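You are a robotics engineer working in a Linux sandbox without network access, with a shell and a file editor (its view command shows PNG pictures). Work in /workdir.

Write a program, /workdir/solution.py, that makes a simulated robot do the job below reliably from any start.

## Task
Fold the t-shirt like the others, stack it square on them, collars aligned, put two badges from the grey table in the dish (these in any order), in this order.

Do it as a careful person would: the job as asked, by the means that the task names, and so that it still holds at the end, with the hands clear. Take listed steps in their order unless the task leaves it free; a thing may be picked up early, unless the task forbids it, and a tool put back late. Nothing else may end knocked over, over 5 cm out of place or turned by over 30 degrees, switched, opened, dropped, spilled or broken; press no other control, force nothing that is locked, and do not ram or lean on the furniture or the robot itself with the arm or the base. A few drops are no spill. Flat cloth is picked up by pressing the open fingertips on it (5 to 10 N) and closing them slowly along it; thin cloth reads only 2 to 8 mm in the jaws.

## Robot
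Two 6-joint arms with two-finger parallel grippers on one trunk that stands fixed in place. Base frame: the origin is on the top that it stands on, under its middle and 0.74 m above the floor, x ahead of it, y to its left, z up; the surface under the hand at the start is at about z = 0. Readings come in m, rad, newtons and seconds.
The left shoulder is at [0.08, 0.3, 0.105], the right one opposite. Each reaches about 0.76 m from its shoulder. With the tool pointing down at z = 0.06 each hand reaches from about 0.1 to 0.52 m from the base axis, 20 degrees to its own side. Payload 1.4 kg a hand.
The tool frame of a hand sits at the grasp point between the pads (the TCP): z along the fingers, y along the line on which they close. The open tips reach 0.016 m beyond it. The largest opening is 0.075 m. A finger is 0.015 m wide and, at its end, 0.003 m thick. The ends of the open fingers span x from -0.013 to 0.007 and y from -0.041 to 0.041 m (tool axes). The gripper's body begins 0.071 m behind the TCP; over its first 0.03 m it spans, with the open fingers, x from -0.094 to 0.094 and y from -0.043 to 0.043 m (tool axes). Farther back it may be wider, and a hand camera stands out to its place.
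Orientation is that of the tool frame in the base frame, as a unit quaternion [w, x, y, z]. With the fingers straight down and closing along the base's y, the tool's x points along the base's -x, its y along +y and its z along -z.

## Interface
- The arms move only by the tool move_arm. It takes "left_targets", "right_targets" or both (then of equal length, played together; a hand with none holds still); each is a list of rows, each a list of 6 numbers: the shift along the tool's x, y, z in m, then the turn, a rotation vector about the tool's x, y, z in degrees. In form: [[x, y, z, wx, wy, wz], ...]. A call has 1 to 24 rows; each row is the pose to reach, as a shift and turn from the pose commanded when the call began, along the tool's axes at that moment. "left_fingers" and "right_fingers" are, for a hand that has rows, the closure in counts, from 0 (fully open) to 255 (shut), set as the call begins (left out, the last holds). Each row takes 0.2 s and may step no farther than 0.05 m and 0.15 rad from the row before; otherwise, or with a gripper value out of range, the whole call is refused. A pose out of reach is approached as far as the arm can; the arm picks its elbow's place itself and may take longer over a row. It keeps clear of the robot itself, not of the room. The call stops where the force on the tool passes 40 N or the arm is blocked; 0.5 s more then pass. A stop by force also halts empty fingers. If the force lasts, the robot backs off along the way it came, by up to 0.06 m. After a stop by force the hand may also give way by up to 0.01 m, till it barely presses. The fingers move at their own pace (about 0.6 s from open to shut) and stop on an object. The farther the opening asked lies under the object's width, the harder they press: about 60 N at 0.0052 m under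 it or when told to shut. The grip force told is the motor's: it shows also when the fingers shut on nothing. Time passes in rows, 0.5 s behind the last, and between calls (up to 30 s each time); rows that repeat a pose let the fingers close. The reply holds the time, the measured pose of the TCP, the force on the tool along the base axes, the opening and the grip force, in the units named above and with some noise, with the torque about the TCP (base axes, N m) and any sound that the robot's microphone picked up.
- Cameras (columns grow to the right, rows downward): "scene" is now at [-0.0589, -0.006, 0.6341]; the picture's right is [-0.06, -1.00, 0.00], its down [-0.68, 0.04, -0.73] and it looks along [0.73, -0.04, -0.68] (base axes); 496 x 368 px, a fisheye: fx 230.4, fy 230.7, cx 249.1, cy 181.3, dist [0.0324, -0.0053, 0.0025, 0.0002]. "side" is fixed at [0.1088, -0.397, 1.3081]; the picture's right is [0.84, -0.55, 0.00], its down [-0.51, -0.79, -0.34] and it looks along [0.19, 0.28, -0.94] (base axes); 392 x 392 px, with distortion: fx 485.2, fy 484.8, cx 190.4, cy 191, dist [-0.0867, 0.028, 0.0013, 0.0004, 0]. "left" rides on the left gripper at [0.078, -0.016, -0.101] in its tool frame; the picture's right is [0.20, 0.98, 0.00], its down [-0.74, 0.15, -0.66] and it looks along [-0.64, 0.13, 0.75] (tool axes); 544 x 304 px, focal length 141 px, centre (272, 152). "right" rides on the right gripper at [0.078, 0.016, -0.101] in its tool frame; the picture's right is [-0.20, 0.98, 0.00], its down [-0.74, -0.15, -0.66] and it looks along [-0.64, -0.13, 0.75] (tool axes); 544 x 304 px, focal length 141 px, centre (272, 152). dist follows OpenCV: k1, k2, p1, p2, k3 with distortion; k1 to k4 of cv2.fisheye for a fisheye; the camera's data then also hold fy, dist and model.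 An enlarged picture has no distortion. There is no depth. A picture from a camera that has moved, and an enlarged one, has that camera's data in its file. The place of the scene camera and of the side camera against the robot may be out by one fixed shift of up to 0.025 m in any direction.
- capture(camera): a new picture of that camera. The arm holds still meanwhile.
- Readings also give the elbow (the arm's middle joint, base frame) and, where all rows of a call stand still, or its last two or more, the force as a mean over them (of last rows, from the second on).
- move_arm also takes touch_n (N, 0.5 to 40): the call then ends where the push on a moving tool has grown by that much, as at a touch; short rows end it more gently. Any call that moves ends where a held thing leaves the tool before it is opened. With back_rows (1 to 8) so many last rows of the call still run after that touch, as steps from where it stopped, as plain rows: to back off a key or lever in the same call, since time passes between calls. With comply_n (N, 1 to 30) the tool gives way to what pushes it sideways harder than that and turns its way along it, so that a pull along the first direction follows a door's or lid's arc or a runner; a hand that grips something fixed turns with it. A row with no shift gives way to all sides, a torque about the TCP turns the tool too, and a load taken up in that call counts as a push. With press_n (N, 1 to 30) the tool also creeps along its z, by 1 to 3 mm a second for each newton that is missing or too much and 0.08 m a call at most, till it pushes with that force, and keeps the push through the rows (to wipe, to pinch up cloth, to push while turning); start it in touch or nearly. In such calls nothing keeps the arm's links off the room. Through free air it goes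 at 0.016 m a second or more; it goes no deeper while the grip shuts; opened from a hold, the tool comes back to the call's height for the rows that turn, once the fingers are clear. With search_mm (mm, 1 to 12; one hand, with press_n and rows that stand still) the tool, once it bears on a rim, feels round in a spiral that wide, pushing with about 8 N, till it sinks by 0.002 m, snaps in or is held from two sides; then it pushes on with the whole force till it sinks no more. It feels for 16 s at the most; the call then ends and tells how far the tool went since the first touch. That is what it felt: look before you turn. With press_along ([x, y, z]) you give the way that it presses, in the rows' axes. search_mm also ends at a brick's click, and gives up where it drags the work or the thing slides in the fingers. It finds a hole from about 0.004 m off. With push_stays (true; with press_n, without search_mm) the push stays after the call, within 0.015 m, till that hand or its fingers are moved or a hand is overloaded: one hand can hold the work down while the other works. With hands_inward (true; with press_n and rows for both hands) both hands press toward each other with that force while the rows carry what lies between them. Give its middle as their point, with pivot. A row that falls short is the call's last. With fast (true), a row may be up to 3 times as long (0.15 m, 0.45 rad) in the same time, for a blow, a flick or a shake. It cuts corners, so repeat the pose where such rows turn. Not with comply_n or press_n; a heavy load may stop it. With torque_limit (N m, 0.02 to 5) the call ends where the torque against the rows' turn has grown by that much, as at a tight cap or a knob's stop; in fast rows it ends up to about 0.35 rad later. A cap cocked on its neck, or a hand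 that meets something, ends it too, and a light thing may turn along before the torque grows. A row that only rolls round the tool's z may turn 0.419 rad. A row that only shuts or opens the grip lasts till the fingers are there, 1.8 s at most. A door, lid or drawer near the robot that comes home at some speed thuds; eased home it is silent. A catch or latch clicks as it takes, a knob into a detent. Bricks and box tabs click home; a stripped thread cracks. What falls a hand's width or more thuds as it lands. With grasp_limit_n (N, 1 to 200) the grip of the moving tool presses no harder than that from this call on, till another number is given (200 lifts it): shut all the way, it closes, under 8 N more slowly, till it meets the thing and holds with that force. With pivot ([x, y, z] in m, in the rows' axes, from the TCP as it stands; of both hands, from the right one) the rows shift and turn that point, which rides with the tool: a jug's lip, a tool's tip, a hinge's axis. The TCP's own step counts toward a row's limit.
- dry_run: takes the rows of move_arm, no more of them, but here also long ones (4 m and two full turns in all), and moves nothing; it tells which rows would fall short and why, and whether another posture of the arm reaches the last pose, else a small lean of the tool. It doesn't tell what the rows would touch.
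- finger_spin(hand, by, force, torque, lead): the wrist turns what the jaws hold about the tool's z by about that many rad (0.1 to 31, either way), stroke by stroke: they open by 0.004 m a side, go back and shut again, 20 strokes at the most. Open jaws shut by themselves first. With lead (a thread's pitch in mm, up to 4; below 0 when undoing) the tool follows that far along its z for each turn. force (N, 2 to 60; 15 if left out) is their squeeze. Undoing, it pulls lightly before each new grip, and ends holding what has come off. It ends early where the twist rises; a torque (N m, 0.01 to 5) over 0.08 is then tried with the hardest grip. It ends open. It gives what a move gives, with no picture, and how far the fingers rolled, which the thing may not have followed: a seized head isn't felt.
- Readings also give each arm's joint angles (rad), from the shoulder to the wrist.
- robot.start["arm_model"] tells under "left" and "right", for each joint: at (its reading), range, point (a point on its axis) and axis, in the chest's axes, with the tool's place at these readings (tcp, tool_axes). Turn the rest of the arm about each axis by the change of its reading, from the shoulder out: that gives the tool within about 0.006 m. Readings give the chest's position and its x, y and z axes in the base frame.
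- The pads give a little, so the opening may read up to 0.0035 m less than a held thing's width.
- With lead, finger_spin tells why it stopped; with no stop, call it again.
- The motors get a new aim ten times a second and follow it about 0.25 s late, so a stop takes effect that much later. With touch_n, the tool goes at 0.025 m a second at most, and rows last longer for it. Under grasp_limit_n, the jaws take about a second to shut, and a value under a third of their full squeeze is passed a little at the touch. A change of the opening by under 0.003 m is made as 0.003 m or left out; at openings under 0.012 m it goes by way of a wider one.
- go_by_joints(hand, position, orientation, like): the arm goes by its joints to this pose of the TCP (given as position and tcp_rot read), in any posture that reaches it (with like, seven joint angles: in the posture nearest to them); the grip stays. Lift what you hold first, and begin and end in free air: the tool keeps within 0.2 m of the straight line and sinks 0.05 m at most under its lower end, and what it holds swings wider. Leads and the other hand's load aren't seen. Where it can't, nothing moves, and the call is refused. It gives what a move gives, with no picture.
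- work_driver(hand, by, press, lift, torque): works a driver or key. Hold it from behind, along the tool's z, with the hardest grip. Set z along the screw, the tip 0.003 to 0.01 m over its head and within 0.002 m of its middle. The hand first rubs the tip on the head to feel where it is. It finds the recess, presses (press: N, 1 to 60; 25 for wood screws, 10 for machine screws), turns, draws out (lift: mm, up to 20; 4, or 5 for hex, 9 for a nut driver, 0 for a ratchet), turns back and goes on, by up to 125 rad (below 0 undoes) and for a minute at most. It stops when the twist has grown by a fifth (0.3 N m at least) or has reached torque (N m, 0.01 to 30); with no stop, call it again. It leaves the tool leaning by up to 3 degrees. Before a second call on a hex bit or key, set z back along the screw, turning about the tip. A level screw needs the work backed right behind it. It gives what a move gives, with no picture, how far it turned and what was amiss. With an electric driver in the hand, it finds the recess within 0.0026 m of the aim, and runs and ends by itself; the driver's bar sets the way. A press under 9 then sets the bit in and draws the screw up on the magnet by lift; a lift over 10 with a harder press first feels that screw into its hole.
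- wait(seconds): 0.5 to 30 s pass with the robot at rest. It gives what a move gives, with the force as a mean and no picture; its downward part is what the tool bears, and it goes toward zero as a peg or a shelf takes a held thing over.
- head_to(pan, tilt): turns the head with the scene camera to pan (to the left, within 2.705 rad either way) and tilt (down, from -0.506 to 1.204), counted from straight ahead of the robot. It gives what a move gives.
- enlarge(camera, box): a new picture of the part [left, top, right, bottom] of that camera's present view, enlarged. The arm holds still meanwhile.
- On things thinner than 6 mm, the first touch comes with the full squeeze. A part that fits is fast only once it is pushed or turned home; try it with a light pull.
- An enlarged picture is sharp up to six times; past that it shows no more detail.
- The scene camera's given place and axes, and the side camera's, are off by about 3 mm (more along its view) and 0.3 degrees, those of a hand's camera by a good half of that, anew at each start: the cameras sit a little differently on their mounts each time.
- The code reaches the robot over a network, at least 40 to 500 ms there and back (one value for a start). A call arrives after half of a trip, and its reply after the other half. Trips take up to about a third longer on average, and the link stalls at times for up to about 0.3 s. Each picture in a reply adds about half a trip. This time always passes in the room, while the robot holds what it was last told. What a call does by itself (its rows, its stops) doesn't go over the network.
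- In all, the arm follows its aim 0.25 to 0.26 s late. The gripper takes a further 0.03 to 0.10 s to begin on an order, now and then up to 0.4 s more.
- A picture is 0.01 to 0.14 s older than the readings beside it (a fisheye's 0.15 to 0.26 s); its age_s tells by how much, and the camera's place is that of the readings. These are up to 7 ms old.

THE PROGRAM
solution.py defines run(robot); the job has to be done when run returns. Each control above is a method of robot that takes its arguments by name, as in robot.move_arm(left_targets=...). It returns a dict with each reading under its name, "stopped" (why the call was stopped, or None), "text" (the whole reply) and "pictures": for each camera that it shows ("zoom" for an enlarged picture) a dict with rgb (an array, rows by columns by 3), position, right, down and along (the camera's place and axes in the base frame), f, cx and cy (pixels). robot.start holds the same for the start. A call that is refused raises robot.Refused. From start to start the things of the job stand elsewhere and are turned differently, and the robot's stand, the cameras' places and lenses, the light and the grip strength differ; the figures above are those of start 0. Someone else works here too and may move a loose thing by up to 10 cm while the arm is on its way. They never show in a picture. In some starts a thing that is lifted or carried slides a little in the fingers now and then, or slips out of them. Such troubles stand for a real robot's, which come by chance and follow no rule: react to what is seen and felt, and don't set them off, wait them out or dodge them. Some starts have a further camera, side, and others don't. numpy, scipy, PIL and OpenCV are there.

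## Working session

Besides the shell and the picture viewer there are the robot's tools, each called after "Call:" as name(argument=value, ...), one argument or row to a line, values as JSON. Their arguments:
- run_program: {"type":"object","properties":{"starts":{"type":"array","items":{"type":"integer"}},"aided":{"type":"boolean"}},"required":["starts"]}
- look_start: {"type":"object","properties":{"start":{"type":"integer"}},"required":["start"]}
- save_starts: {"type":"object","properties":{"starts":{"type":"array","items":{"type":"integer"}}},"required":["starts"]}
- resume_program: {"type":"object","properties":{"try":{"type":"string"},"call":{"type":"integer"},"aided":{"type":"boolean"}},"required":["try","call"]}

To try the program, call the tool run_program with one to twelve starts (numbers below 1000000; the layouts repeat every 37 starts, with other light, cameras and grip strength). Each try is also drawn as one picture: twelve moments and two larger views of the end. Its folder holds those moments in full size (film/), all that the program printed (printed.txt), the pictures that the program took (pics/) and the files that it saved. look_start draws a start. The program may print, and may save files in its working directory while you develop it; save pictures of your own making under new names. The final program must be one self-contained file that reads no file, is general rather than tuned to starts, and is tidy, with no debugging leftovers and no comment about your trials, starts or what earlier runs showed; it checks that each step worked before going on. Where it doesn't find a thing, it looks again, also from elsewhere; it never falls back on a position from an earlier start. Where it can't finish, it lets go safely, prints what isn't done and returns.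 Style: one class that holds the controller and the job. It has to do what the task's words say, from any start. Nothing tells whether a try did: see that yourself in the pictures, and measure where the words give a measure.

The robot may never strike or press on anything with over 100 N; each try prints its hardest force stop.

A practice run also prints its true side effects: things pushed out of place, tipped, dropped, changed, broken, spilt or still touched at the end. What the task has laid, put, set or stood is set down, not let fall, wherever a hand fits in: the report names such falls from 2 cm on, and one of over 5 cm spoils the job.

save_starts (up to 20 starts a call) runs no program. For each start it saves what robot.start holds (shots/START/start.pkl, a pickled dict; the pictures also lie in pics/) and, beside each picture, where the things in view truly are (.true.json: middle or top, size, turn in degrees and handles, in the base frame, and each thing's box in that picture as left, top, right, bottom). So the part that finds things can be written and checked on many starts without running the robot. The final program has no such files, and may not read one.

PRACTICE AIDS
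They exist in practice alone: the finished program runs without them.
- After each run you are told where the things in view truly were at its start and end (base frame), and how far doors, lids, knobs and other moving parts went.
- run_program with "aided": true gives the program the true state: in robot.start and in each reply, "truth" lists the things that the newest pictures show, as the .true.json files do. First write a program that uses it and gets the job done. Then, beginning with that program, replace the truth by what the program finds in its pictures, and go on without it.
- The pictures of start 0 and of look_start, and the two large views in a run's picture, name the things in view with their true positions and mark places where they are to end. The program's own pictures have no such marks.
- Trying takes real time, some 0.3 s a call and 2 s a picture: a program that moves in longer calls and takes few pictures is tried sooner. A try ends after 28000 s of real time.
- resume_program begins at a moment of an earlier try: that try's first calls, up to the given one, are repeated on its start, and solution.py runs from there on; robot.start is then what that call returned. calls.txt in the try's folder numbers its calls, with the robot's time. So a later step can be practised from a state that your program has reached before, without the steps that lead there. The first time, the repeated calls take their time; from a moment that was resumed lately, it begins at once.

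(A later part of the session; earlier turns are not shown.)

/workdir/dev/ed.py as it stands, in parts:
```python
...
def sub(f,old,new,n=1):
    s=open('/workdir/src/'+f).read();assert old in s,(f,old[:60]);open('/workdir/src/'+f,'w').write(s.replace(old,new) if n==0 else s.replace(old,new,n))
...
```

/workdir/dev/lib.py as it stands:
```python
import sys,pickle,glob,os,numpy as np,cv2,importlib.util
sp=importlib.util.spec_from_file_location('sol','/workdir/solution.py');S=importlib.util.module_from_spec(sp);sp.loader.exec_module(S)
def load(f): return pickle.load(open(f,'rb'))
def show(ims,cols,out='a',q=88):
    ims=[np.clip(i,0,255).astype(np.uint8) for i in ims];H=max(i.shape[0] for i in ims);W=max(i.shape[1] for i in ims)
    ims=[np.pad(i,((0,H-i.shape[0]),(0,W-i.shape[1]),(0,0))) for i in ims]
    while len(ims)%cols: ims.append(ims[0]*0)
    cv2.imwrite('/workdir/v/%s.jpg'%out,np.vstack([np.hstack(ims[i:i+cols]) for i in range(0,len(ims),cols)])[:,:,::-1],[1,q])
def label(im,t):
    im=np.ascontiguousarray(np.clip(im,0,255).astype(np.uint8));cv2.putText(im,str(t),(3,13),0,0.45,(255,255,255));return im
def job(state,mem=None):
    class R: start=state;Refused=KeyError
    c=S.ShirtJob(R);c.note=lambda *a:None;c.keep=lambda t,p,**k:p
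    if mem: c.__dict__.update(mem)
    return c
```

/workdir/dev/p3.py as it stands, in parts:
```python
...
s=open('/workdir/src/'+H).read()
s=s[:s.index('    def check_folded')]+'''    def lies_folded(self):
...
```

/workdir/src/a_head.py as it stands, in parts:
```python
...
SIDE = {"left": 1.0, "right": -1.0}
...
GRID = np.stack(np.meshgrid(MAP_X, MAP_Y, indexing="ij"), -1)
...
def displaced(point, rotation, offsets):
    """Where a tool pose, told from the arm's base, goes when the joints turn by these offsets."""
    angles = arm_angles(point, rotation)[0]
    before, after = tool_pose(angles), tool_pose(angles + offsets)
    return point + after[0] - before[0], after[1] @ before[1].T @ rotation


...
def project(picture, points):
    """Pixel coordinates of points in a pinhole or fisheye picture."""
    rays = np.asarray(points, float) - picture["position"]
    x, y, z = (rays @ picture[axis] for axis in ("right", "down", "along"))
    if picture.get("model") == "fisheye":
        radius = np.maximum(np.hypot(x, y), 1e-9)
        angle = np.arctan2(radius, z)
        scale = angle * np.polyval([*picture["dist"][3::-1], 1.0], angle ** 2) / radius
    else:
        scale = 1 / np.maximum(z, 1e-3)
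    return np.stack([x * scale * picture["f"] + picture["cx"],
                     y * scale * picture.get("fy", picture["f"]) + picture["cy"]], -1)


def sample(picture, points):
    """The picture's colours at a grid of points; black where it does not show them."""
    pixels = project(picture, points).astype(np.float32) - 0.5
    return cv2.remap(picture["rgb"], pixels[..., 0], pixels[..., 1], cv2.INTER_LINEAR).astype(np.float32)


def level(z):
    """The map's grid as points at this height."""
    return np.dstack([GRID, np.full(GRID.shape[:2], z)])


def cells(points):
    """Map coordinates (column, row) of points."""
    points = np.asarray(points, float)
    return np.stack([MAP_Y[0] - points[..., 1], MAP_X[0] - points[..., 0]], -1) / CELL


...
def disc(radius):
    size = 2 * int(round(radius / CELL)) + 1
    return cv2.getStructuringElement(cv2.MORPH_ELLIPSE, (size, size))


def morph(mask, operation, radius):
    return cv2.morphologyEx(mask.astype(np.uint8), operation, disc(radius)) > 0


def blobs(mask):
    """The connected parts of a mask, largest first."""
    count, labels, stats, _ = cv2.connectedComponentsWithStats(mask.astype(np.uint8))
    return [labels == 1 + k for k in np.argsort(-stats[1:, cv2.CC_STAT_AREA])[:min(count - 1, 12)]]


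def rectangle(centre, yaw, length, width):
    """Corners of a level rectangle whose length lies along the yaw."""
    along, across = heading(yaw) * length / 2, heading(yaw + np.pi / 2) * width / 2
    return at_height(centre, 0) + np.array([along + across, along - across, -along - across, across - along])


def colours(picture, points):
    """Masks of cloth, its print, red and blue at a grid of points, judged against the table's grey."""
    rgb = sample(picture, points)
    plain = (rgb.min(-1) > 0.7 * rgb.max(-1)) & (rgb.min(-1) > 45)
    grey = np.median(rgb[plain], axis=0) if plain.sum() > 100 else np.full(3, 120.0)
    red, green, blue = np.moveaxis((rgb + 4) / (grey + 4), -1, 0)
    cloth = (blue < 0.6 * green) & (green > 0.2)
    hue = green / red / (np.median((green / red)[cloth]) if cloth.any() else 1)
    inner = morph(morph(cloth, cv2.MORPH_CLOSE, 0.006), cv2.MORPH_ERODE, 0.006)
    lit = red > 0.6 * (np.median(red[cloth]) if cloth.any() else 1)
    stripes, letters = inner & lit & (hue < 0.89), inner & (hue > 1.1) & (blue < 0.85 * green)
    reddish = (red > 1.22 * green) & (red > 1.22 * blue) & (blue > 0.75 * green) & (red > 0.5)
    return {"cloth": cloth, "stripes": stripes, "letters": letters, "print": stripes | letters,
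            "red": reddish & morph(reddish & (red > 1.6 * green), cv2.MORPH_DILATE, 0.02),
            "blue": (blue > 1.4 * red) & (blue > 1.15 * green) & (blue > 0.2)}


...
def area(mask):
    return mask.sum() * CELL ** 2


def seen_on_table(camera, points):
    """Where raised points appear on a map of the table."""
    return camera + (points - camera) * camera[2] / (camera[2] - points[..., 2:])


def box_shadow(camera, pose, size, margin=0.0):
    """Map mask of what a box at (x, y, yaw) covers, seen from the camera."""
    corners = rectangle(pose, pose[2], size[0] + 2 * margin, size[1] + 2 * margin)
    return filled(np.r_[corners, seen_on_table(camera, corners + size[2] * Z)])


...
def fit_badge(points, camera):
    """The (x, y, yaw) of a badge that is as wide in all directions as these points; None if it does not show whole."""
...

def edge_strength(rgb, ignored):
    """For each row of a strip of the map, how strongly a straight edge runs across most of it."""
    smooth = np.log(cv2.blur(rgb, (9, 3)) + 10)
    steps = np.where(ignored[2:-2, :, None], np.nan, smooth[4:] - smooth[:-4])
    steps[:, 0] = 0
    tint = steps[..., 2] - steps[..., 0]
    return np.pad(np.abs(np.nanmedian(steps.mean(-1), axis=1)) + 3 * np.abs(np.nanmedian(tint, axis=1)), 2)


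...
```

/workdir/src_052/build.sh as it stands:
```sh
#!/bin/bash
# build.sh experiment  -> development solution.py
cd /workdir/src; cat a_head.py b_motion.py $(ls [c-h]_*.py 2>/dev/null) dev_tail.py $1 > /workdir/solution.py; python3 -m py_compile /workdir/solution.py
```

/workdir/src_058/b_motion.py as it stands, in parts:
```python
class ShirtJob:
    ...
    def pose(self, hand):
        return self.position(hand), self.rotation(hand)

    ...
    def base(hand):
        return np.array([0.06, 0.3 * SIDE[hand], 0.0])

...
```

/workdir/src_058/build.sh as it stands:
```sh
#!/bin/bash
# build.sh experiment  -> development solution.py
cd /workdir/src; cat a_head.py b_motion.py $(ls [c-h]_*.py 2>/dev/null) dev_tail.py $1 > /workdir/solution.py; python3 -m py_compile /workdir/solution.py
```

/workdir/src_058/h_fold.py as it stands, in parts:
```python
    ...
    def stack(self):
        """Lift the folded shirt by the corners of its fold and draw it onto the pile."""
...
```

Call:
run_program(
  starts=[27,12,4,25],
  aided=true,
)

```text
start 27: the program ran to its end; ended at 131 s after 109 calls; force stops 0; side effects: none; picture: runs/059_start27/film.png
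truly, at the start (base frame, m): yellow t-shirt middle [0.38, -0.082, 0.022], its own corners (two of the hem, then the upper outer ends) [[0.435, -0.073, 0.003], [0.375, -0.086, 0.002], [0.366, -0.013, 0.001], [0.391, -0.204, 0.001]], the middle of its top edge [0.326, -0.103, 0.002], 22% lying open; badge middle [0.471, -0.35, 0.008], turned 2.0 degrees; badge dish top [0.086, -0.507, 0.004], turned -146.0 degrees; badge middle [0.49, -0.513, 0.008], turned 94.0 degrees; dish middle [0.086, -0.507, 0.015], turned -146.0 degrees; folded yellow t-shirt middle [0.277, 0.16, 0.052], turned 122.0 degrees; folded yellow t-shirt middle [0.276, 0.157, 0.031], turned 124.0 degrees; folded yellow t-shirt middle [0.277, 0.165, 0.01], turned 121.0 degrees
truly, at the end (base frame, m): yellow t-shirt middle [0.38, -0.082, 0.022], its own corners (two of the hem, then the upper outer ends) [[0.435, -0.073, 0.003], [0.375, -0.086, 0.002], [0.366, -0.013, 0.001], [0.391, -0.204, 0.001]], the middle of its top edge [0.326, -0.103, 0.002], 22% lying open; badge middle [0.491, -0.344, 0.008], turned 6.0 degrees; badge dish top [0.086, -0.507, 0.004], turned -146.0 degrees; badge middle [0.49, -0.513, 0.008], turned 94.0 degrees; folded yellow t-shirt middle [0.277, 0.16, 0.052], turned 122.0 degrees; folded yellow t-shirt middle [0.276, 0.157, 0.031], turned 124.0 degrees; folded yellow t-shirt middle [0.277, 0.165, 0.01], turned 121.0 degrees; dish middle [0.086, -0.507, 0.015], turned -146.0 degrees

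start 12: the program ran to its end; ended at 136 s after 108 calls; force stops 0; side effects: none; picture: runs/059_start12/film.png
truly, at the start (base frame, m): yellow t-shirt middle [0.301, -0.118, 0.022], its own corners (two of the hem, then the upper outer ends) [[0.356, -0.109, 0.003], [0.296, -0.122, 0.002], [0.286, -0.049, 0.001], [0.312, -0.24, 0.002]], the middle of its top edge [0.247, -0.139, 0.002], 22% lying open; badge middle [0.528, -0.241, 0.008], turned 14.0 degrees; badge dish top [0.079, -0.559, 0.004], turned 53.0 degrees; badge middle [0.442, -0.646, 0.008], turned 17.0 degrees; folded yellow t-shirt middle [0.309, 0.256, 0.052], turned 106.0 degrees; folded yellow t-shirt middle [0.304, 0.249, 0.031], turned 107.0 degrees; folded yellow t-shirt middle [0.307, 0.254, 0.01], turned 104.0 degrees; dish middle [0.079, -0.559, 0.015], turned 53.0 degrees
truly, at the end (base frame, m): yellow t-shirt middle [0.301, -0.118, 0.022], its own corners (two of the hem, then the upper outer ends) [[0.356, -0.109, 0.003], [0.296, -0.122, 0.002], [0.286, -0.049, 0.001], [0.312, -0.24, 0.002]], the middle of its top edge [0.247, -0.139, 0.002], 22% lying open; badge middle [0.514, -0.252, 0.008], turned 14.0 degrees; badge dish top [0.079, -0.559, 0.004], turned 53.0 degrees; badge middle [0.442, -0.646, 0.008], turned 17.0 degrees; folded yellow t-shirt middle [0.309, 0.256, 0.052], turned 106.0 degrees; folded yellow t-shirt middle [0.304, 0.249, 0.031], turned 107.0 degrees; folded yellow t-shirt middle [0.307, 0.254, 0.01], turned 104.0 degrees

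start 4: the program ran to its end; ended at 124 s after 112 calls; force stops 0; side effects: none; picture: runs/059_start4/film.png
truly, at the start (base frame, m): yellow t-shirt middle [0.37, 0.205, 0.022], its own corners (two of the hem, then the upper outer ends) [[0.417, 0.235, 0.003], [0.367, 0.199, 0.002], [0.329, 0.262, 0.001], [0.428, 0.097, 0.002]], the middle of its top edge [0.329, 0.164, 0.002], 22% lying open; badge middle [0.48, -0.273, 0.008], turned -92.0 degrees; badge dish top [0.318, -0.099, 0.004], turned -15.0 degrees; badge middle [0.515, -0.119, 0.008], turned -73.0 degrees; folded yellow t-shirt middle [0.366, 0.505, 0.052], turned 120.0 degrees; folded yellow t-shirt middle [0.364, 0.503, 0.031], turned 121.0 degrees; dish middle [0.318, -0.099, 0.015], turned -15.0 degrees; folded yellow t-shirt middle [0.366, 0.511, 0.01], turned 118.0 degrees
truly, at the end (base frame, m): yellow t-shirt middle [0.37, 0.205, 0.022], its own corners (two of the hem, then the upper outer ends) [[0.417, 0.235, 0.003], [0.367, 0.199, 0.002], [0.329, 0.262, 0.001], [0.428, 0.097, 0.002]], the middle of its top edge [0.329, 0.164, 0.002], 22% lying open; badge middle [0.477, -0.272, 0.008], turned -98.0 degrees; badge dish top [0.318, -0.099, 0.004], turned -15.0 degrees; badge middle [0.515, -0.119, 0.008], turned -73.0 degrees; dish middle [0.318, -0.099, 0.015], turned -15.0 degrees; folded yellow t-shirt middle [0.366, 0.505, 0.052], turned 120.0 degrees; folded yellow t-shirt middle [0.364, 0.503, 0.031], turned 121.0 degrees; folded yellow t-shirt middle [0.366, 0.511, 0.01], turned 118.0 degrees

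start 25: the program ran to its end; ended at 173 s after 112 calls; force stops 0; side effects: none; picture: runs/059_start25/film.png
truly, at the start (base frame, m): yellow t-shirt middle [0.214, -0.187, 0.022], its own corners (two of the hem, then the upper outer ends) [[0.158, -0.194, 0.003], [0.219, -0.183, 0.002], [0.226, -0.256, 0.001], [0.206, -0.064, 0.002]], the middle of its top edge [0.268, -0.168, 0.002], 22% lying open; badge middle [0.338, 0.254, 0.008], turned -133.0 degrees; badge dish top [0.53, 0.221, 0.004], turned 99.0 degrees; badge middle [0.114, 0.078, 0.008], turned 153.0 degrees; folded yellow t-shirt middle [0.274, -0.363, 0.052], turned -78.0 degrees; folded yellow t-shirt middle [0.279, -0.352, 0.031], turned -77.0 degrees; folded yellow t-shirt middle [0.276, -0.359, 0.01], turned -80.0 degrees; dish middle [0.53, 0.221, 0.015], turned 99.0 degrees
truly, at the end (base frame, m): yellow t-shirt middle [0.214, -0.187, 0.022], its own corners (two of the hem, then the upper outer ends) [[0.158, -0.194, 0.003], [0.219, -0.183, 0.002], [0.226, -0.256, 0.001], [0.206, -0.064, 0.002]], the middle of its top edge [0.268, -0.168, 0.002], 22% lying open; badge middle [0.335, 0.251, 0.008], turned -136.0 degrees; badge dish top [0.53, 0.221, 0.004], turned 99.0 degrees; badge middle [0.114, 0.078, 0.008], turned 153.0 degrees; dish middle [0.53, 0.221, 0.015], turned 99.0 degrees; folded yellow t-shirt middle [0.274, -0.363, 0.052], turned -78.0 degrees; folded yellow t-shirt middle [0.279, -0.352, 0.031], turned -77.0 degrees; folded yellow t-shirt middle [0.276, -0.359, 0.01], turned -80.0 degrees
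```

```bash
cd /workdir/dev; cat > t7.py <<'E'
from lib import *
ims=[]
for d in sorted(glob.glob('../runs/059_start*/err.pkl')):
    o=load(d);print(d)
    for tg in ('far','stack1'):
        ref=[x for x in o if x[0]==tg]
        if not ref: continue
        ref=ref[0];T=[x for x in o if x[0]=='T'+tg]
        print(' ',tg,'t',[round(x[6][0]-T[0][6][0],2) for x in T+[ref]],'age',T[0][6][1])
        print('    read dz',[int(1000*(x[1]-ref[1])[2]) for x in T],'dx',[int(1000*(x[1]-ref[1])[0]) for x in T],'dy',[int(1000*(x[1]-ref[1])[1]) for x in T])
        print('    true dz',[int(1000*(x[3]-ref[3])[2]) for x in T],'dx',[int(1000*(x[3]-ref[3])[0]) for x in T],'dy',[int(1000*(x[3]-ref[3])[1]) for x in T])
    for f in sorted(glob.glob(d.replace('err.pkl','k*_cal*.pkl'))):
        pic=load(f)[0];sd=1 if 'left' in f else -1
        st=np.arange(0.08,-0.08,-0.0007);g=np.stack(np.meshgrid(st+0.06,st+sd*0.229,indexing='ij'),-1)
        ims.append(label(S.sample(pic,np.dstack([g,0*g[...,0]]))*1.5,f[12:-4]))
show(ims,8)
E
python3 t7.py
```

```text
../runs/059_start12/err.pkl
  far t [0.0, 0.0, 0.0, 0.0, 0.0, 0.0, 0.0, 5.0] age 0.045
    read dz [3, 3, 3, 3, 3, 3, 3] dx [-2, -2, -2, -2, -2, -2, -2] dy [0, 0, 0, 0, 0, 0, 0]
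    true dz [-19, -13, -6, 0, 0, 0, 0] dx [-14, -9, -4, 0, 0, 0, 0] dy [-3, -2, -1, 0, 0, 0, 0]
  stack1 t [0.0, 0.0, 0.0, 0.0, 0.0, 0.0, 0.0, 5.0] age 0.05
    read dz [3, 3, 3, 3, 3, 3, 3] dx [0, 0, 0, 0, 0, 0, 0] dy [1, 1, 1, 1, 1, 1, 1]
    true dz [-39, -33, -21, -10, 0, 0, 0] dx [-6, -7, -4, -2, 0, 0, 0] dy [-6, -7, -5, -2, 0, 0, 0]
../runs/059_start25/err.pkl
  far t [0.0, 0.0, 0.0, 0.0, 0.0, 0.0, 0.0, 7.8] age 0.019
    read dz [0, 0, 0, 0, 0, 0, 0] dx [0, 0, 0, 0, 0, 0, 0] dy [0, 0, 0, 0, 0, 0, 0]
    true dz [0, 0, 0, 0, 0, 0, 0] dx [0, 0, 0, 0, 0, 0, 0] dy [0, 0, 0, 0, 0, 0, 0]
  stack1 t [0.0, 0.0, 0.0, 0.0, 0.0, 0.0, 0.0, 7.9] age 0.029
    read dz [0, 0, 0, 0, 0, 0, 0] dx [0, 0, 0, 0, 0, 0, 0] dy [0, 0, 0, 0, 0, 0, 0]
    true dz [0, 0, 0, 0, 0, 0, 0] dx [0, 0, 0, 0, 0, 0, 0] dy [0, 0, 0, 0, 0, 0, 0]
../runs/059_start27/err.pkl
  far t [0.0, 0.0, 0.0, 0.0, 0.0, 0.0, 0.0, 4.6] age 0.041
    read dz [-3, -3, -3, -3, -3, -3, -3] dx [-7, -7, -7, -7, -7, -7, -7] dy [-1, -1, -1, -1, -1, -1, -1]
    true dz [-29, -23, -17, -10, -2, 0, 0] dx [-19, -13, -10, -6, -2, 0, 0] dy [-4, -3, -2, -1, 0, 0, 0]
  stack1 t [0.0, 0.0, 0.0, 0.0, 0.0, 0.0, 0.0, 4.6] age 0.018
    read dz [5, 5, 5, 5, 5, 5, 5] dx [1, 1, 1, 1, 1, 1, 1] dy [1, 1, 1, 1, 1, 1, 1]
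    true dz [-39, -32, -22, -11, -2, 0, 0] dx [-5, -6, -4, -2, 0, 0, 0] dy [-6, -6, -4, -2, -1, 0, 0]
../runs/059_start4/err.pkl
  far t [0.0, 0.0, 0.0, 0.0, 0.0, 0.0, 0.0, 3.4] age 0.03
    read dz [1, 1, 1, 1, 1, 1, 1] dx [-3, -3, -3, -3, -3, -3, -3] dy [0, 0, 0, 0, 0, 0, 0]
    true dz [26, 22, 16, 12, 8, 5, 2] dx [14, 13, 10, 8, 6, 4, 1] dy [3, 3, 2, 2, 1, 1, 0]
  stack1 t [0.0, 0.0, 0.0, 0.0, 0.0, 0.0, 0.0, 3.4] age 0.038
    read dz [0, 0, 0, 0, 0, 0, 0] dx [0, 0, 0, 0, 0, 0, 0] dy [0, 0, 0, 0, 0, 0, 0]
    true dz [15, 10, 4, 0, 0, 0, 0] dx [4, 2, 1, 0, 0, 0, 0] dy [4, 3, 1, 0, 0, 0, 0]
```

View /workdir/v/a.jpg

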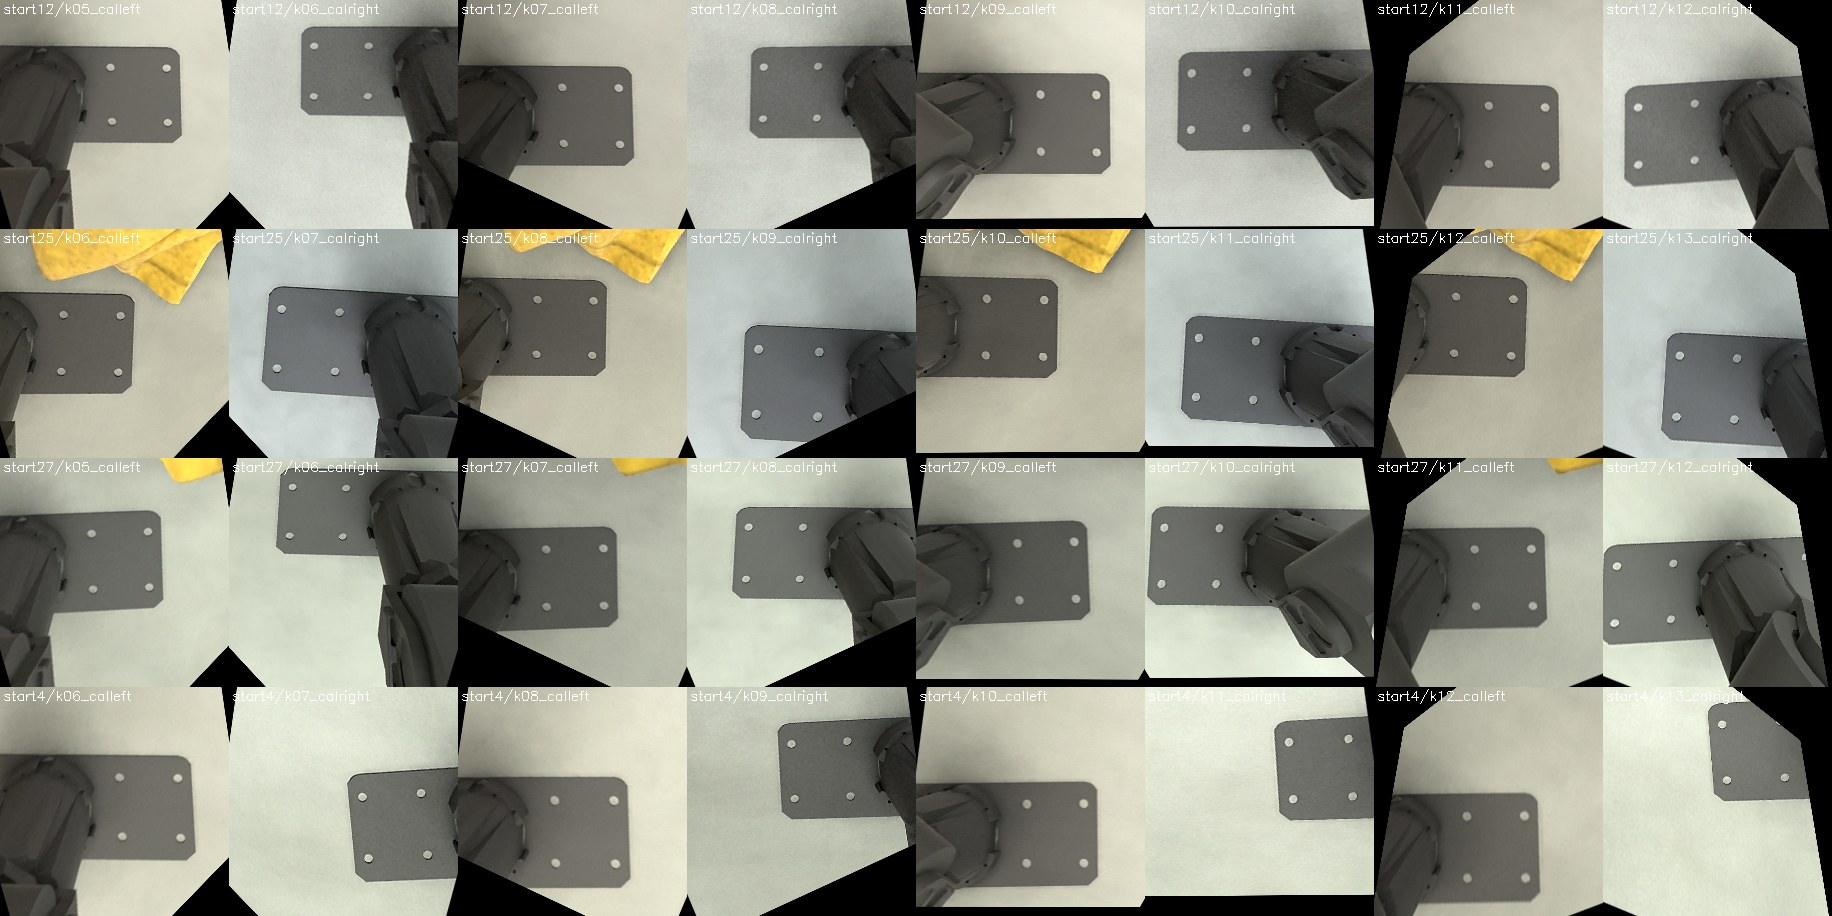

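```bash
cd /workdir/dev; python3 - <<'E'
from ed import *
sub('a_head.py','''def edge_strength(''','''def find_holes(picture, holes):
    """Where a foot plate's four bolt holes seem to lie on the table, judged by a picture; None unless all show."""
    steps = np.arange(-0.1, 0.1, 0.001)
    points = holes.mean(0) + steps[:, None, None] * X + steps[:, None] * Y
    shade = cv2.GaussianBlur(np.log(sample(picture, points).mean(-1) + 5), (0, 0), 0.7)
    labels, count = ndimage.label(cv2.morphologyEx(shade, cv2.MORPH_TOPHAT, disc(0.012)) > 0.2)
    spots = np.array([points[labels == label].mean(0) for label in range(1, count + 1) if 12 < np.sum(labels == label) < 90])
    for spot in spots:
        away = np.linalg.norm(spots[:, None] - (holes - holes[0] + spot), axis=-1)
        if away.min(0).max() < 0.011:
            return spots[away.argmin(0)]
    return None


def edge_strength(''')
E
../src/build.sh x9.py; cat > t8.py <<'E'
from lib import *
from scipy import optimize
PRIOR=np.array([0.008,0.02,0.025,0.05,0.04,0.07])
def fit(obs,B,home,w=(0.002,0.0006),prior=PRIOR):
    def res(d):
        sh=home-S.displaced(home,S.DOWN,d)[0];r=[d/prior]
        for (p,R),cam,found,holes in obs:
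            p1,R1=S.displaced(p-B,R,d);T=R1@R.T;c1=p1+B+sh+T@(cam-p)
            e=S.seen_on_table(c1,c1+(found-cam)@T.T-0)[:,:2]-holes[:,:2] if 0 else None
            rays=(found-cam)@T.T;e=(c1-rays*c1[2]/rays[:,2:]-holes)[:,:2]
            r+=[e.mean(0)/w[0],(e-e.mean(0)).ravel()/w[1]]
        return np.concatenate(r)
    F=optimize.least_squares(res,np.zeros(6));return F.x,F.fun[6:].reshape(len(obs),-1)
for d in sorted(glob.glob('../runs/059_start*/err.pkl')):
    for h in S.HANDS:
        obs=[]
        for f in sorted(glob.glob(d.replace('err.pkl','k*_cal%s.pkl'%h))):
            pic,state,mem,ex=load(f);c=job(state,mem);holes=S.rectangle([0.06,S.SIDE[h]*0.229],0,0.04,0.04)
            found=S.find_holes(pic,holes)
            if found is not None: obs.append((c.pose(h),pic['position'],found,holes))
        B=c.base(h);home=np.array([0.3995,0.2974*S.SIDE[h],0.131])-B
        dl,r=fit(obs,B,home);print(d[12:19],h,len(obs),dl.round(3),'mid mm',(r[:,:2]*2).round(1).ravel(),'pat',(np.abs(r[:,2:]).max()*0.6).round(2))
    sh=home-S.displaced(home,S.DOWN,dl)[0]
    o=[x for x in load(d) if x[0][0]!='T' and x[0] not in('take','up')]
    P=[S.displaced(x[1]-B,x[2],dl) for x in o];P=[(p+B+sh,R) for p,R in P]
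    inh=np.mean([R.T@(x[3]-p) for x,(p,R) in zip(o,P)],0);inh0=o[0][2].T@(o[0][3]-o[0][1])
    print('   inhand',inh.round(3),inh0.round(3))
    print('   before',[int(1000*np.linalg.norm(x[3]-x[1]-x[2]@inh0)) for x in o]);print('   after ',[int(1000*np.linalg.norm(x[3]-p-R@inh)) for x,(p,R) in zip(o,P)],[x[0] for x in o])
E
python3 t8.py
```

```text
start12 left 4 [-0.014  0.006 -0.011  0.048  0.046  0.024] mid mm [-0.9 -0.5 -0.4 -1.2 -1.  -2.5  2.9 -0.8] pat 0.43
start12 right 4 [-0.003 -0.016  0.015  0.089 -0.015 -0.006] mid mm [ 0.  -0.8  0.2 -0.4 -0.1  0.1 -0.2  0.8] pat 0.41
   inhand [0.015 0.    0.006] [ 0.014 -0.     0.006]
   before [0, 13, 18, 9, 5, 10, 29, 12, 29, 28, 0]
   after  [1, 8, 1, 2, 1, 2, 7, 1, 10, 8, 1] ['a', 'far', 'near', 'roll+', 'roll-', 'half0', 'half1', 'stack0', 'stack1', 'side', 'a']
start25 left 4 [ 0.006 -0.004 -0.004  0.004 -0.011 -0.042] mid mm [ 0.4  1.  -0.4  0.2  0.2 -0.8 -0.1  0.9] pat 0.31
start25 right 4 [ 0.003 -0.01  -0.003  0.02  -0.019 -0.082] mid mm [ 1.9 -0.7  0.8  1.9  2.1  0.1 -1.1 -1.1] pat 0.49
   inhand [0.004 0.    0.01 ] [ 0.004 -0.001  0.009]
   before [0, 1, 5, 5, 3, 4, 5, 4, 7, 9, 0]
   after  [1, 0, 1, 2, 2, 1, 4, 1, 5, 6, 1] ['a', 'far', 'near', 'roll+', 'roll-', 'half0', 'half1', 'stack0', 'stack1', 'side', 'a']
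start27 left 4 [ 0.003 -0.004 -0.005  0.03  -0.014  0.025] mid mm [ 0.4  0.3 -0.4  0.4 -0.  -0.1  0.6 -0.6] pat 0.32
start27 right 4 [ 0.014  0.004 -0.01   0.124 -0.022 -0.036] mid mm [-0.2  0.9 -0.5  0.5  0.6  1.   2.3  1.9] pat 0.53
   inhand [-0.022  0.001  0.017] [-0.022  0.001  0.018]
   before [0, 18, 24, 9, 8, 12, 31, 15, 38, 30, 0]
   after  [2, 6, 1, 3, 2, 1, 3, 1, 10, 5, 2] ['a', 'far', 'near', 'roll+', 'roll-', 'half0', 'half1', 'stack0', 'stack1', 'side', 'a']
start4/ left 4 [-0.008 -0.007  0.     0.009  0.057  0.053] mid mm [-0.1 -1.   0.7 -0.3  0.5 -0.   0.1 -0.5] pat 0.31
start4/ right 3 [-0.    -0.003 -0.011 -0.047  0.025  0.11 ] mid mm [ 1.6  0.2  0.9 -0.5  0.8 -0.6] pat 0.42
   inhand [0.001 0.001 0.016] [-0.002  0.001  0.016]
   before [0, 8, 13, 7, 4, 10, 22, 10, 20, 21, 1]
   after  [1, 4, 0, 3, 2, 0, 2, 1, 5, 5, 1] ['a', 'far', 'near', 'roll+', 'roll-', 'half0', 'half1', 'stack0', 'stack1', 'side', 'a']
```

```bash
cd /workdir/dev; python3 - <<'E'
s=open('t8.py').read()
s=s[:s.index("for d in sorted")]+'''
D=[]
for d in sorted(glob.glob('../runs/059_start*/err.pkl')):
    h='right';obs=[]
    for f in sorted(glob.glob(d.replace('err.pkl','k*_cal%s.pkl'%h))):
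        pic,state,mem,ex=load(f);c=job(state,mem);holes=S.rectangle([0.06,S.SIDE[h]*0.229],0,0.04,0.04)
        found=S.find_holes(pic,holes)
        if found is not None: obs.append((c.pose(h),pic['position'],found,holes))
    D.append((obs,[x for x in load(d) if x[0][0]!='T' and x[0] not in('take','up')]))
B=c.base(h);home=np.array([0.3995,-0.2974,0.131])-B
def errs(dl,o):
    sh=home-S.displaced(home,S.DOWN,dl)[0];P=[S.displaced(x[1]-B,x[2],dl) for x in o];P=[(p+B+sh,R) for p,R in P]
    inh=np.mean([R.T@(x[3]-p) for x,(p,R) in zip(o,P)],0);return np.array([x[3]-p-R@inh for x,(p,R) in zip(o,P)])
for obs,o in D:
    F=optimize.least_squares(lambda d:np.r_[errs(d,o).ravel()/0.001,d/0.1],np.zeros(6));print(F.x.round(3),np.abs(F.fun).max().round(1))
for pr in ([.008,.02,.025],[.005,.008,.01],[.003,.005,.006],[.002,.002,.002]):
  for w in ((0.002,0.0006),(0.002,0.0003),(0.001,0.001)):
    for z in (0,0.002):
        r=[]
        for obs,o in D:
            ob=[(P,cam,S.seen_on_table(cam,f) if 0 else f,hl) for P,cam,f,hl in obs]
            if z: ob=[((P[0],P[1]),cam,f,S.seen_on_table(cam,hl+z*S.Z)) for P,cam,f,hl in obs]
            dl=fit(ob,B,home,w,np.r_[pr,.06,.04,.07])[0];r.append(1000*np.linalg.norm(errs(dl,o),axis=1).max())
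        print(pr,w,z,np.round(r,1))
'''
open('t9.py','w').write(s)
E
python3 t9.py
```

```text
[ 0.006  0.001 -0.047  0.134 -0.02   0.022] 6.9
[ 0.002 -0.004  0.004  0.002 -0.018 -0.055] 4.4
[ 0.018  0.019 -0.059  0.167 -0.02  -0.026] 5.3
[ 0.005  0.005 -0.026 -0.038  0.019  0.09 ] 3.6
[0.008, 0.02, 0.025] (0.002, 0.0006) 0 [10.8  6.4 10.2  5.7]
[0.008, 0.02, 0.025] (0.002, 0.0006) 0.002 [10.1  6.5  9.4  5. ]
[0.008, 0.02, 0.025] (0.002, 0.0003) 0 [10.8  5.8 10.   5.6]
[0.008, 0.02, 0.025] (0.002, 0.0003) 0.002 [10.   5.9  9.   4.6]
[0.008, 0.02, 0.025] (0.001, 0.001) 0 [11.3  6.8 10.1  4.9]
[0.008, 0.02, 0.025] (0.001, 0.001) 0.002 [10.6  7.   9.3  4.5]
[0.005, 0.008, 0.01] (0.002, 0.0006) 0 [ 9.7  6.3 11.4  5.8]
[0.005, 0.008, 0.01] (0.002, 0.0006) 0.002 [ 9.2  6.6 10.7  5.4]
[0.005, 0.008, 0.01] (0.002, 0.0003) 0 [ 9.9  5.9 11.4  5.9]
[0.005, 0.008, 0.01] (0.002, 0.0003) 0.002 [ 9.3  6.1 10.6  5.2]
[0.005, 0.008, 0.01] (0.001, 0.001) 0 [10.3  6.9 10.6  5.4]
[0.005, 0.008, 0.01] (0.001, 0.001) 0.002 [9.7 7.1 9.8 5.1]
[0.003, 0.005, 0.006] (0.002, 0.0006) 0 [ 9.3  6.4 12.5  5.7]
[0.003, 0.005, 0.006] (0.002, 0.0006) 0.002 [ 8.8  6.7 12.   5.4]
[0.003, 0.005, 0.006] (0.002, 0.0003) 0 [ 9.4  5.9 12.6  5.8]
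[0.003, 0.005, 0.006] (0.002, 0.0003) 0.002 [ 8.9  6.2 11.9  5.4]
[0.003, 0.005, 0.006] (0.001, 0.001) 0 [ 9.8  7.  11.2  5.4]
[0.003, 0.005, 0.006] (0.001, 0.001) 0.002 [ 9.3  7.3 10.5  5.6]
[0.002, 0.002, 0.002] (0.002, 0.0006) 0 [ 9.   6.3 13.3  5.5]
[0.002, 0.002, 0.002] (0.002, 0.0006) 0.002 [ 8.7  6.7 13.   5.4]
[0.002, 0.002, 0.002] (0.002, 0.0003) 0 [ 9.2  5.9 13.5  5.7]
[0.002, 0.002, 0.002] (0.002, 0.0003) 0.002 [ 8.7  6.2 13.1  5.5]
[0.002, 0.002, 0.002] (0.001, 0.001) 0 [ 9.4  7.  11.9  5.4]
[0.002, 0.002, 0.002] (0.001, 0.001) 0.002 [ 9.   7.3 11.4  5.9]
```

```bash
cd /workdir/runs; grep -hE "off|took|hand|touch" 059_start{27,12,4,25}/log.txt | cut -c1-150; python3 - <<'E'
import pickle,glob,numpy as np
P=np.array([[*s['left_position'],*s['right_position']] for s in (pickle.load(open(f,'rb')) for f in glob.glob('/workdir/shots/*/start.pkl'))]);print(len(P),P.min(0),P.max(0))
import sys;sys.path.insert(0,'/workdir/dev')
from lib import *
for st in (27,12):
    pic,state,mem,ex=load(glob.glob('/workdir/runs/059_start%d/k*_hand.pkl'%st)[0]);print(state['right_position'],ex['thing'])
E
```

```text
[   49|   56| 49] by hand [0.01, -0.003, -0.042] 1.0
[   49|   56| 49] off [0.01, -0.002, 0.0]
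[   52|   59| 51] touched r p[0.448, -0.349, 0.025] f[-3.0, 0.0, 0.5] gap0.0750
[   54|   60| 52] took r p[0.45, -0.349, 0.027] f[4.8, -0.5, 3.4] gap0.0328
[   51|   59| 49] by hand [0.015, 0.003, -0.018] 1.0
[   51|   59| 49] off [0.014, 0.006, 0.0]
[   56|   64| 52] took r p[0.542, -0.235, 0.022] f[3.5, 0.7, 4.2] gap0.0331
[   48|   56| 52] by hand [0.001, 0.001, 0.106] 1.0
[   48|   56| 52] off [0.001, -0.001, 0.0]
[   52|   60| 55] took r p[0.482, -0.274, 0.024] f[-2.1, 0.2, 1.0] gap0.0330
[   69|   72| 52] by hand [-0.003, -0.004, -0.079] 1.0
[   69|   72| 52] off [0.005, 0.001, 0.0]
[   75|   77| 55] took r p[0.343, -0.254, 0.019] f[-3.3, -0.3, -0.2] gap0.0330
47 [ 0.3966  0.2968  0.109   0.0862 -0.6427  0.1306] [ 0.3999  0.298   0.1354  0.3999 -0.297   0.132 ]
[0.489, -0.3512, 0.0722] [ 0.471      -0.35        0.03490659]
[0.5281, -0.2414, 0.0722] [ 0.528     -0.241      0.2443461]
```

```bash
cd /workdir/dev; python3 - <<'E'
import pickle,glob,numpy as np
for f in glob.glob('/workdir/shots/*/start.pkl'):
    s=pickle.load(open(f,'rb'))
    if abs(s['right_position'][0]-0.4)>0.01 or abs(s['left_position'][2]-0.131)>0.003: print(f.split('/')[3],s['left_position'],s['right_position'],s['right_joint angles'])
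E
cat > t_red.py <<'E'
from lib import *
fs=sorted(glob.glob('../runs/05*/k*_things.pkl'))+sorted(glob.glob('../runs/04[0-9]*/k*_things.pkl'))[::4]
n={};B=[];O=[]
for f in fs:
    key=f.split('/')[2];n[key]=n.get(key,0)+1
    if n[key]>2: continue
    pic,state,mem,ex=load(f);m=mem['mirror']
    T=[t for t in state.get('truth',[]) if t['name']=='badge']
    pts=S.level(0);rgb=S.sample(pic,pts)
    plain = (rgb.min(-1) > 0.7 * rgb.max(-1)) & (rgb.min(-1) > 45)
    grey = np.median(rgb[plain], axis=0)
    r,g,b=np.moveaxis((rgb+4)/(grey+4),-1,0)
    red=(r>1.22*g)&(r>1.22*b)&(b>.75*g)&(r>.5)
    sc=np.where(red,(r*b)/(g*g),0)
    near=np.zeros_like(red)
    for t in T:
        p=np.array([t['centre'][0],m*t['centre'][1],m*np.radians(t['yaw'])]);sh=S.box_shadow(pic['position'],p,S.BADGE,0.015);near|=sh
        if (red&sh).sum()>60: B.append((round(float((r/g)[red&sh].max()),2),round(float(sc[sh].max()),2),key))
    if m<0: O.append((round(float((r/g)[red&~near].max()),2),round(float(sc[~near].max()),2),round(float(np.percentile(sc[~near&red],99.9)),2),key))
print(sorted(B)[:8]);print(sorted(B,key=lambda t:t[1])[:8]);print(O)
E
python3 t_red.py
```

```text
3 [0.3993, 0.2974, 0.1239] [0.3982, -0.2974, 0.1308] [0.003, 0.433, 0.0, 1.272, 1.433, 1.566, 0.007]
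184 [0.3988, 0.2975, 0.1179] [0.1064, -0.5492, 0.1311] [-1.216, -0.024, 0.0, 1.827, 1.34, 1.58, -1.215]
39 [0.3988, 0.2974, 0.1287] [0.0862, -0.6427, 0.1319] [-1.367, 0.293, 0.0, 1.463, 1.379, 1.576, -1.361]
33 [0.3989, 0.2974, 0.1292] [0.1582, -0.5389, 0.1314] [-1.03, 0.021, 0.0, 1.78, 1.339, 1.58, -1.025]
8 [0.3989, 0.2974, 0.1222] [0.2485, -0.4848, 0.131] [-0.667, 0.098, 0.0, 1.702, 1.346, 1.58, -0.663]
5 [0.3994, 0.2968, 0.1188] [0.3986, -0.2981, 0.1311] [0.003, 0.435, 0.0, 1.271, 1.435, 1.564, -0.007]
147 [0.3989, 0.2974, 0.118] [0.1065, -0.5491, 0.1309] [-1.218, -0.024, 0.0, 1.827, 1.342, 1.58, -1.215]
26 [0.3986, 0.2973, 0.1245] [0.3995, -0.2977, 0.131] [0.003, 0.435, 0.0, 1.269, 1.431, 1.569, 0.009]
27 [0.399, 0.2973, 0.1196] [0.1571, -0.538, 0.1312] [-1.03, 0.021, 0.0, 1.782, 1.344, 1.581, -1.031]
9 [0.3991, 0.2977, 0.1237] [0.3971, -0.2975, 0.1314] [0.005, 0.435, 0.0, 1.269, 1.44, 1.567, 0.007]
2 [0.3994, 0.2975, 0.1289] [0.0866, -0.6424, 0.1317] [-1.365, 0.291, 0.0, 1.464, 1.377, 1.578, -1.36]
13 [0.3999, 0.2972, 0.116] [0.3986, -0.2977, 0.1311] [0.003, 0.435, 0.0, 1.269, 1.436, 1.566, 0.007]
6 [0.3987, 0.2973, 0.1349] [0.1582, -0.5399, 0.1313] [-1.03, 0.021, 0.0, 1.78, 1.335, 1.58, -1.025]
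19 [0.3984, 0.2977, 0.1262] [0.3999, -0.2974, 0.1306] [0.003, 0.435, 0.0, 1.271, 1.428, 1.567, 0.009]
221 [0.3989, 0.2977, 0.1179] [0.1063, -0.5489, 0.131] [-1.218, -0.024, 0.0, 1.827, 1.342, 1.58, -1.215]
30 [0.3995, 0.2971, 0.1238] [0.3985, -0.2975, 0.1308] [0.005, 0.433, 0.0, 1.271, 1.435, 1.567, 0.009]
36 [0.3986, 0.2975, 0.118] [0.1063, -0.5493, 0.1311] [-1.218, -0.024, 0.0, 1.827, 1.342, 1.58, -1.215]
31 [0.3999, 0.2971, 0.1119] [0.3991, -0.2978, 0.1308] [0.003, 0.433, 0.0, 1.272, 1.431, 1.567, 0.009]
22 [0.3986, 0.2979, 0.1346] [0.3981, -0.2975, 0.1312] [0.003, 0.433, 0.0, 1.272, 1.435, 1.567, 0.009]
295 [0.3987, 0.2978, 0.1179] [0.1063, -0.549, 0.131] [-1.218, -0.024, 0.0, 1.827, 1.342, 1.58, -1.215]
20 [0.3987, 0.2976, 0.1336] [0.1583, -0.5395, 0.1316] [-1.03, 0.021, 0.0, 1.778, 1.337, 1.58, -1.023]
110 [0.399, 0.2976, 0.1178] [0.1063, -0.5491, 0.1311] [-1.218, -0.024, 0.0, 1.827, 1.342, 1.58, -1.215]
32 [0.3995, 0.2972, 0.121] [0.3982, -0.297, 0.131] [0.005, 0.435, 0.0, 1.271, 1.436, 1.566, 0.009]
12 [0.3993, 0.2976, 0.1214] [0.1576, -0.5379, 0.1311] [-1.03, 0.021, 0.0, 1.782, 1.344, 1.578, -1.028]
16 [0.3986, 0.2974, 0.1232] [0.3989, -0.2978, 0.1309] [0.003, 0.433, 0.0, 1.271, 1.431, 1.566, 0.009]
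4 [0.3987, 0.298, 0.1348] [0.3971, -0.2983, 0.132] [0.003, 0.433, 0.0, 1.269, 1.442, 1.566, -0.007]
258 [0.3988, 0.2976, 0.118] [0.1065, -0.5492, 0.1311] [-1.218, -0.024, 0.0, 1.827, 1.342, 1.58, -1.215]
38 [0.3995, 0.2974, 0.109] [0.3988, -0.2976, 0.131] [0.003, 0.435, 0.0, 1.271, 1.433, 1.567, 0.009]
73 [0.399, 0.2975, 0.1179] [0.1063, -0.5491, 0.1311] [-1.218, -0.024, 0.0, 1.827, 1.342, 1.58, -1.215]
1 [0.3999, 0.2977, 0.1094] [0.3988, -0.2981, 0.1308] [0.003, 0.433, 0.0, 1.271, 1.433, 1.567, 0.007]
28 [0.3977, 0.2971, 0.1354] [0.3991, -0.2977, 0.1311] [0.005, 0.433, 0.0, 1.271, 1.431, 1.567, 0.009]
34 [0.3989, 0.2975, 0.1259] [0.1587, -0.5399, 0.1315] [-1.03, 0.021, 0.0, 1.78, 1.333, 1.581, -1.026]
[(1.61, 1.61, '050_start2'), (1.69, 1.74, '047_start2'), (1.7, 1.72, '051_start2'), (1.7, 1.75, '042_start2'), (2.15, 2.12, '043_start2'), (2.15, 2.14, '041_start2'), (2.2, 2.22, '057_start27'), (2.2, 2.22, '058_start27')]
[(1.61, 1.61, '050_start2'), (1.7, 1.72, '051_start2'), (1.69, 1.74, '047_start2'), (1.7, 1.75, '042_start2'), (2.24, 1.92, '052_start29'), (2.23, 2.0, '052_start29'), (2.45, 2.06, '047_start20'), (2.32, 2.07, '052_start29')]
[(1.51, 1.29, 1.24, '050_start21'), (1.5, 1.27, 1.24, '050_start21'), (1.48, 1.24, 1.2, '050_start26'), (1.47, 1.25, 1.2, '050_start26'), (1.48, 1.29, 1.24, '051_start21'), (1.49, 1.25, 1.23, '051_start21'), (1.48, 1.23, 1.2, '051_start26'), (1.48, 1.25, 1.21, '051_start26'), (1.46, 1.24, 1.22, '052_start25'), (1.48, 1.23, 1.2, '052_start25'), (1.48, 1.24, 1.2, '057_start25'), (1.49, 1.25, 1.22, '057_start25'), (1.5, 1.28, 1.23, '040_start21'), (1.46, 1.24, 1.22, '040_start25'), (1.49, 1.3, 1.24, '041_start21'), (1.46, 1.25, 1.22, '041_start25'), (1.52, 1.29, 1.24, '042_start21'), (1.47, 1.24, 1.22, '042_start25'), (1.52, 1.3, 1.24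, '043_start21'), (1.52, 1.3, 1.25, '043_start21'), (1.51, 1.25, 1.2, '043_start26'), (1.49, 1.25, 1.2, '043_start26'), (1.49, 1.26, 1.22, '047_start21'), (1.48, 1.29, 1.23, '047_start21'), (1.48, 1.21, 1.18, '047_start26'), (1.5, 1.24, 1.19, '047_start26')]
```

```bash
cd /workdir/dev; python3 - <<'E'
from ed import *
sub('a_head.py','reddish & (red > 1.6 * green)','reddish & (red * blue > 1.42 * green ** 2)')
E
../src/build.sh x9.py; python3 - <<'E'
from lib import *
ims=[]
for f in sorted(glob.glob('../runs/058_start12/k*_red.pkl'))[:4]+sorted(glob.glob('../runs/057_start12/k*_red.pkl'))[:2]:
    pic,state,mem,ex=load(f);mk=S.colours(pic,S.level(0))['red'];rgb=S.sample(pic,S.level(0))
    r=S.ndimage.binary_fill_holes(S.morph(mk,cv2.MORPH_CLOSE,0.006))
    P=S.blobs(r)
    for p in P[:2]:
        pts=S.GRID[p];print(f[8:],pts.mean(0).round(3),S.area(p).round(5),S.fit_badge(pts,pic['position']))
    cc=S.cells(S.GRID[P[0]].mean(0)).round().astype(int);r2=rgb.copy();r2[r]=(255,0,255)
    ims.append(cv2.resize(np.hstack([x[max(cc[1]-30,0):cc[1]+30,cc[0]-30:cc[0]+30] for x in (rgb,r2)]),None,fx=4,fy=4,interpolation=0))
show(ims,3)
E
```

```text
058_start12/k06_red.pkl [ 0.449 -0.655] 0.00241 [ 0.44285639 -0.64684828  0.31415927]
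058_start12/k07_red.pkl [ 0.537 -0.245] 0.0022 [ 0.52923532 -0.24143856  0.31415927]
058_start12/k09_red.pkl [ 0.537 -0.245] 0.0022 [ 0.52923532 -0.24143856  0.31415927]
058_start12/k11_red.pkl [ 0.531 -0.241] 0.00136 None
057_start12/k06_red.pkl [ 0.449 -0.655] 0.00239 [ 0.44259458 -0.64551593  0.27925268]
057_start12/k07_red.pkl [ 0.536 -0.245] 0.00221 [ 0.52822663 -0.2415595   0.31415927]
```

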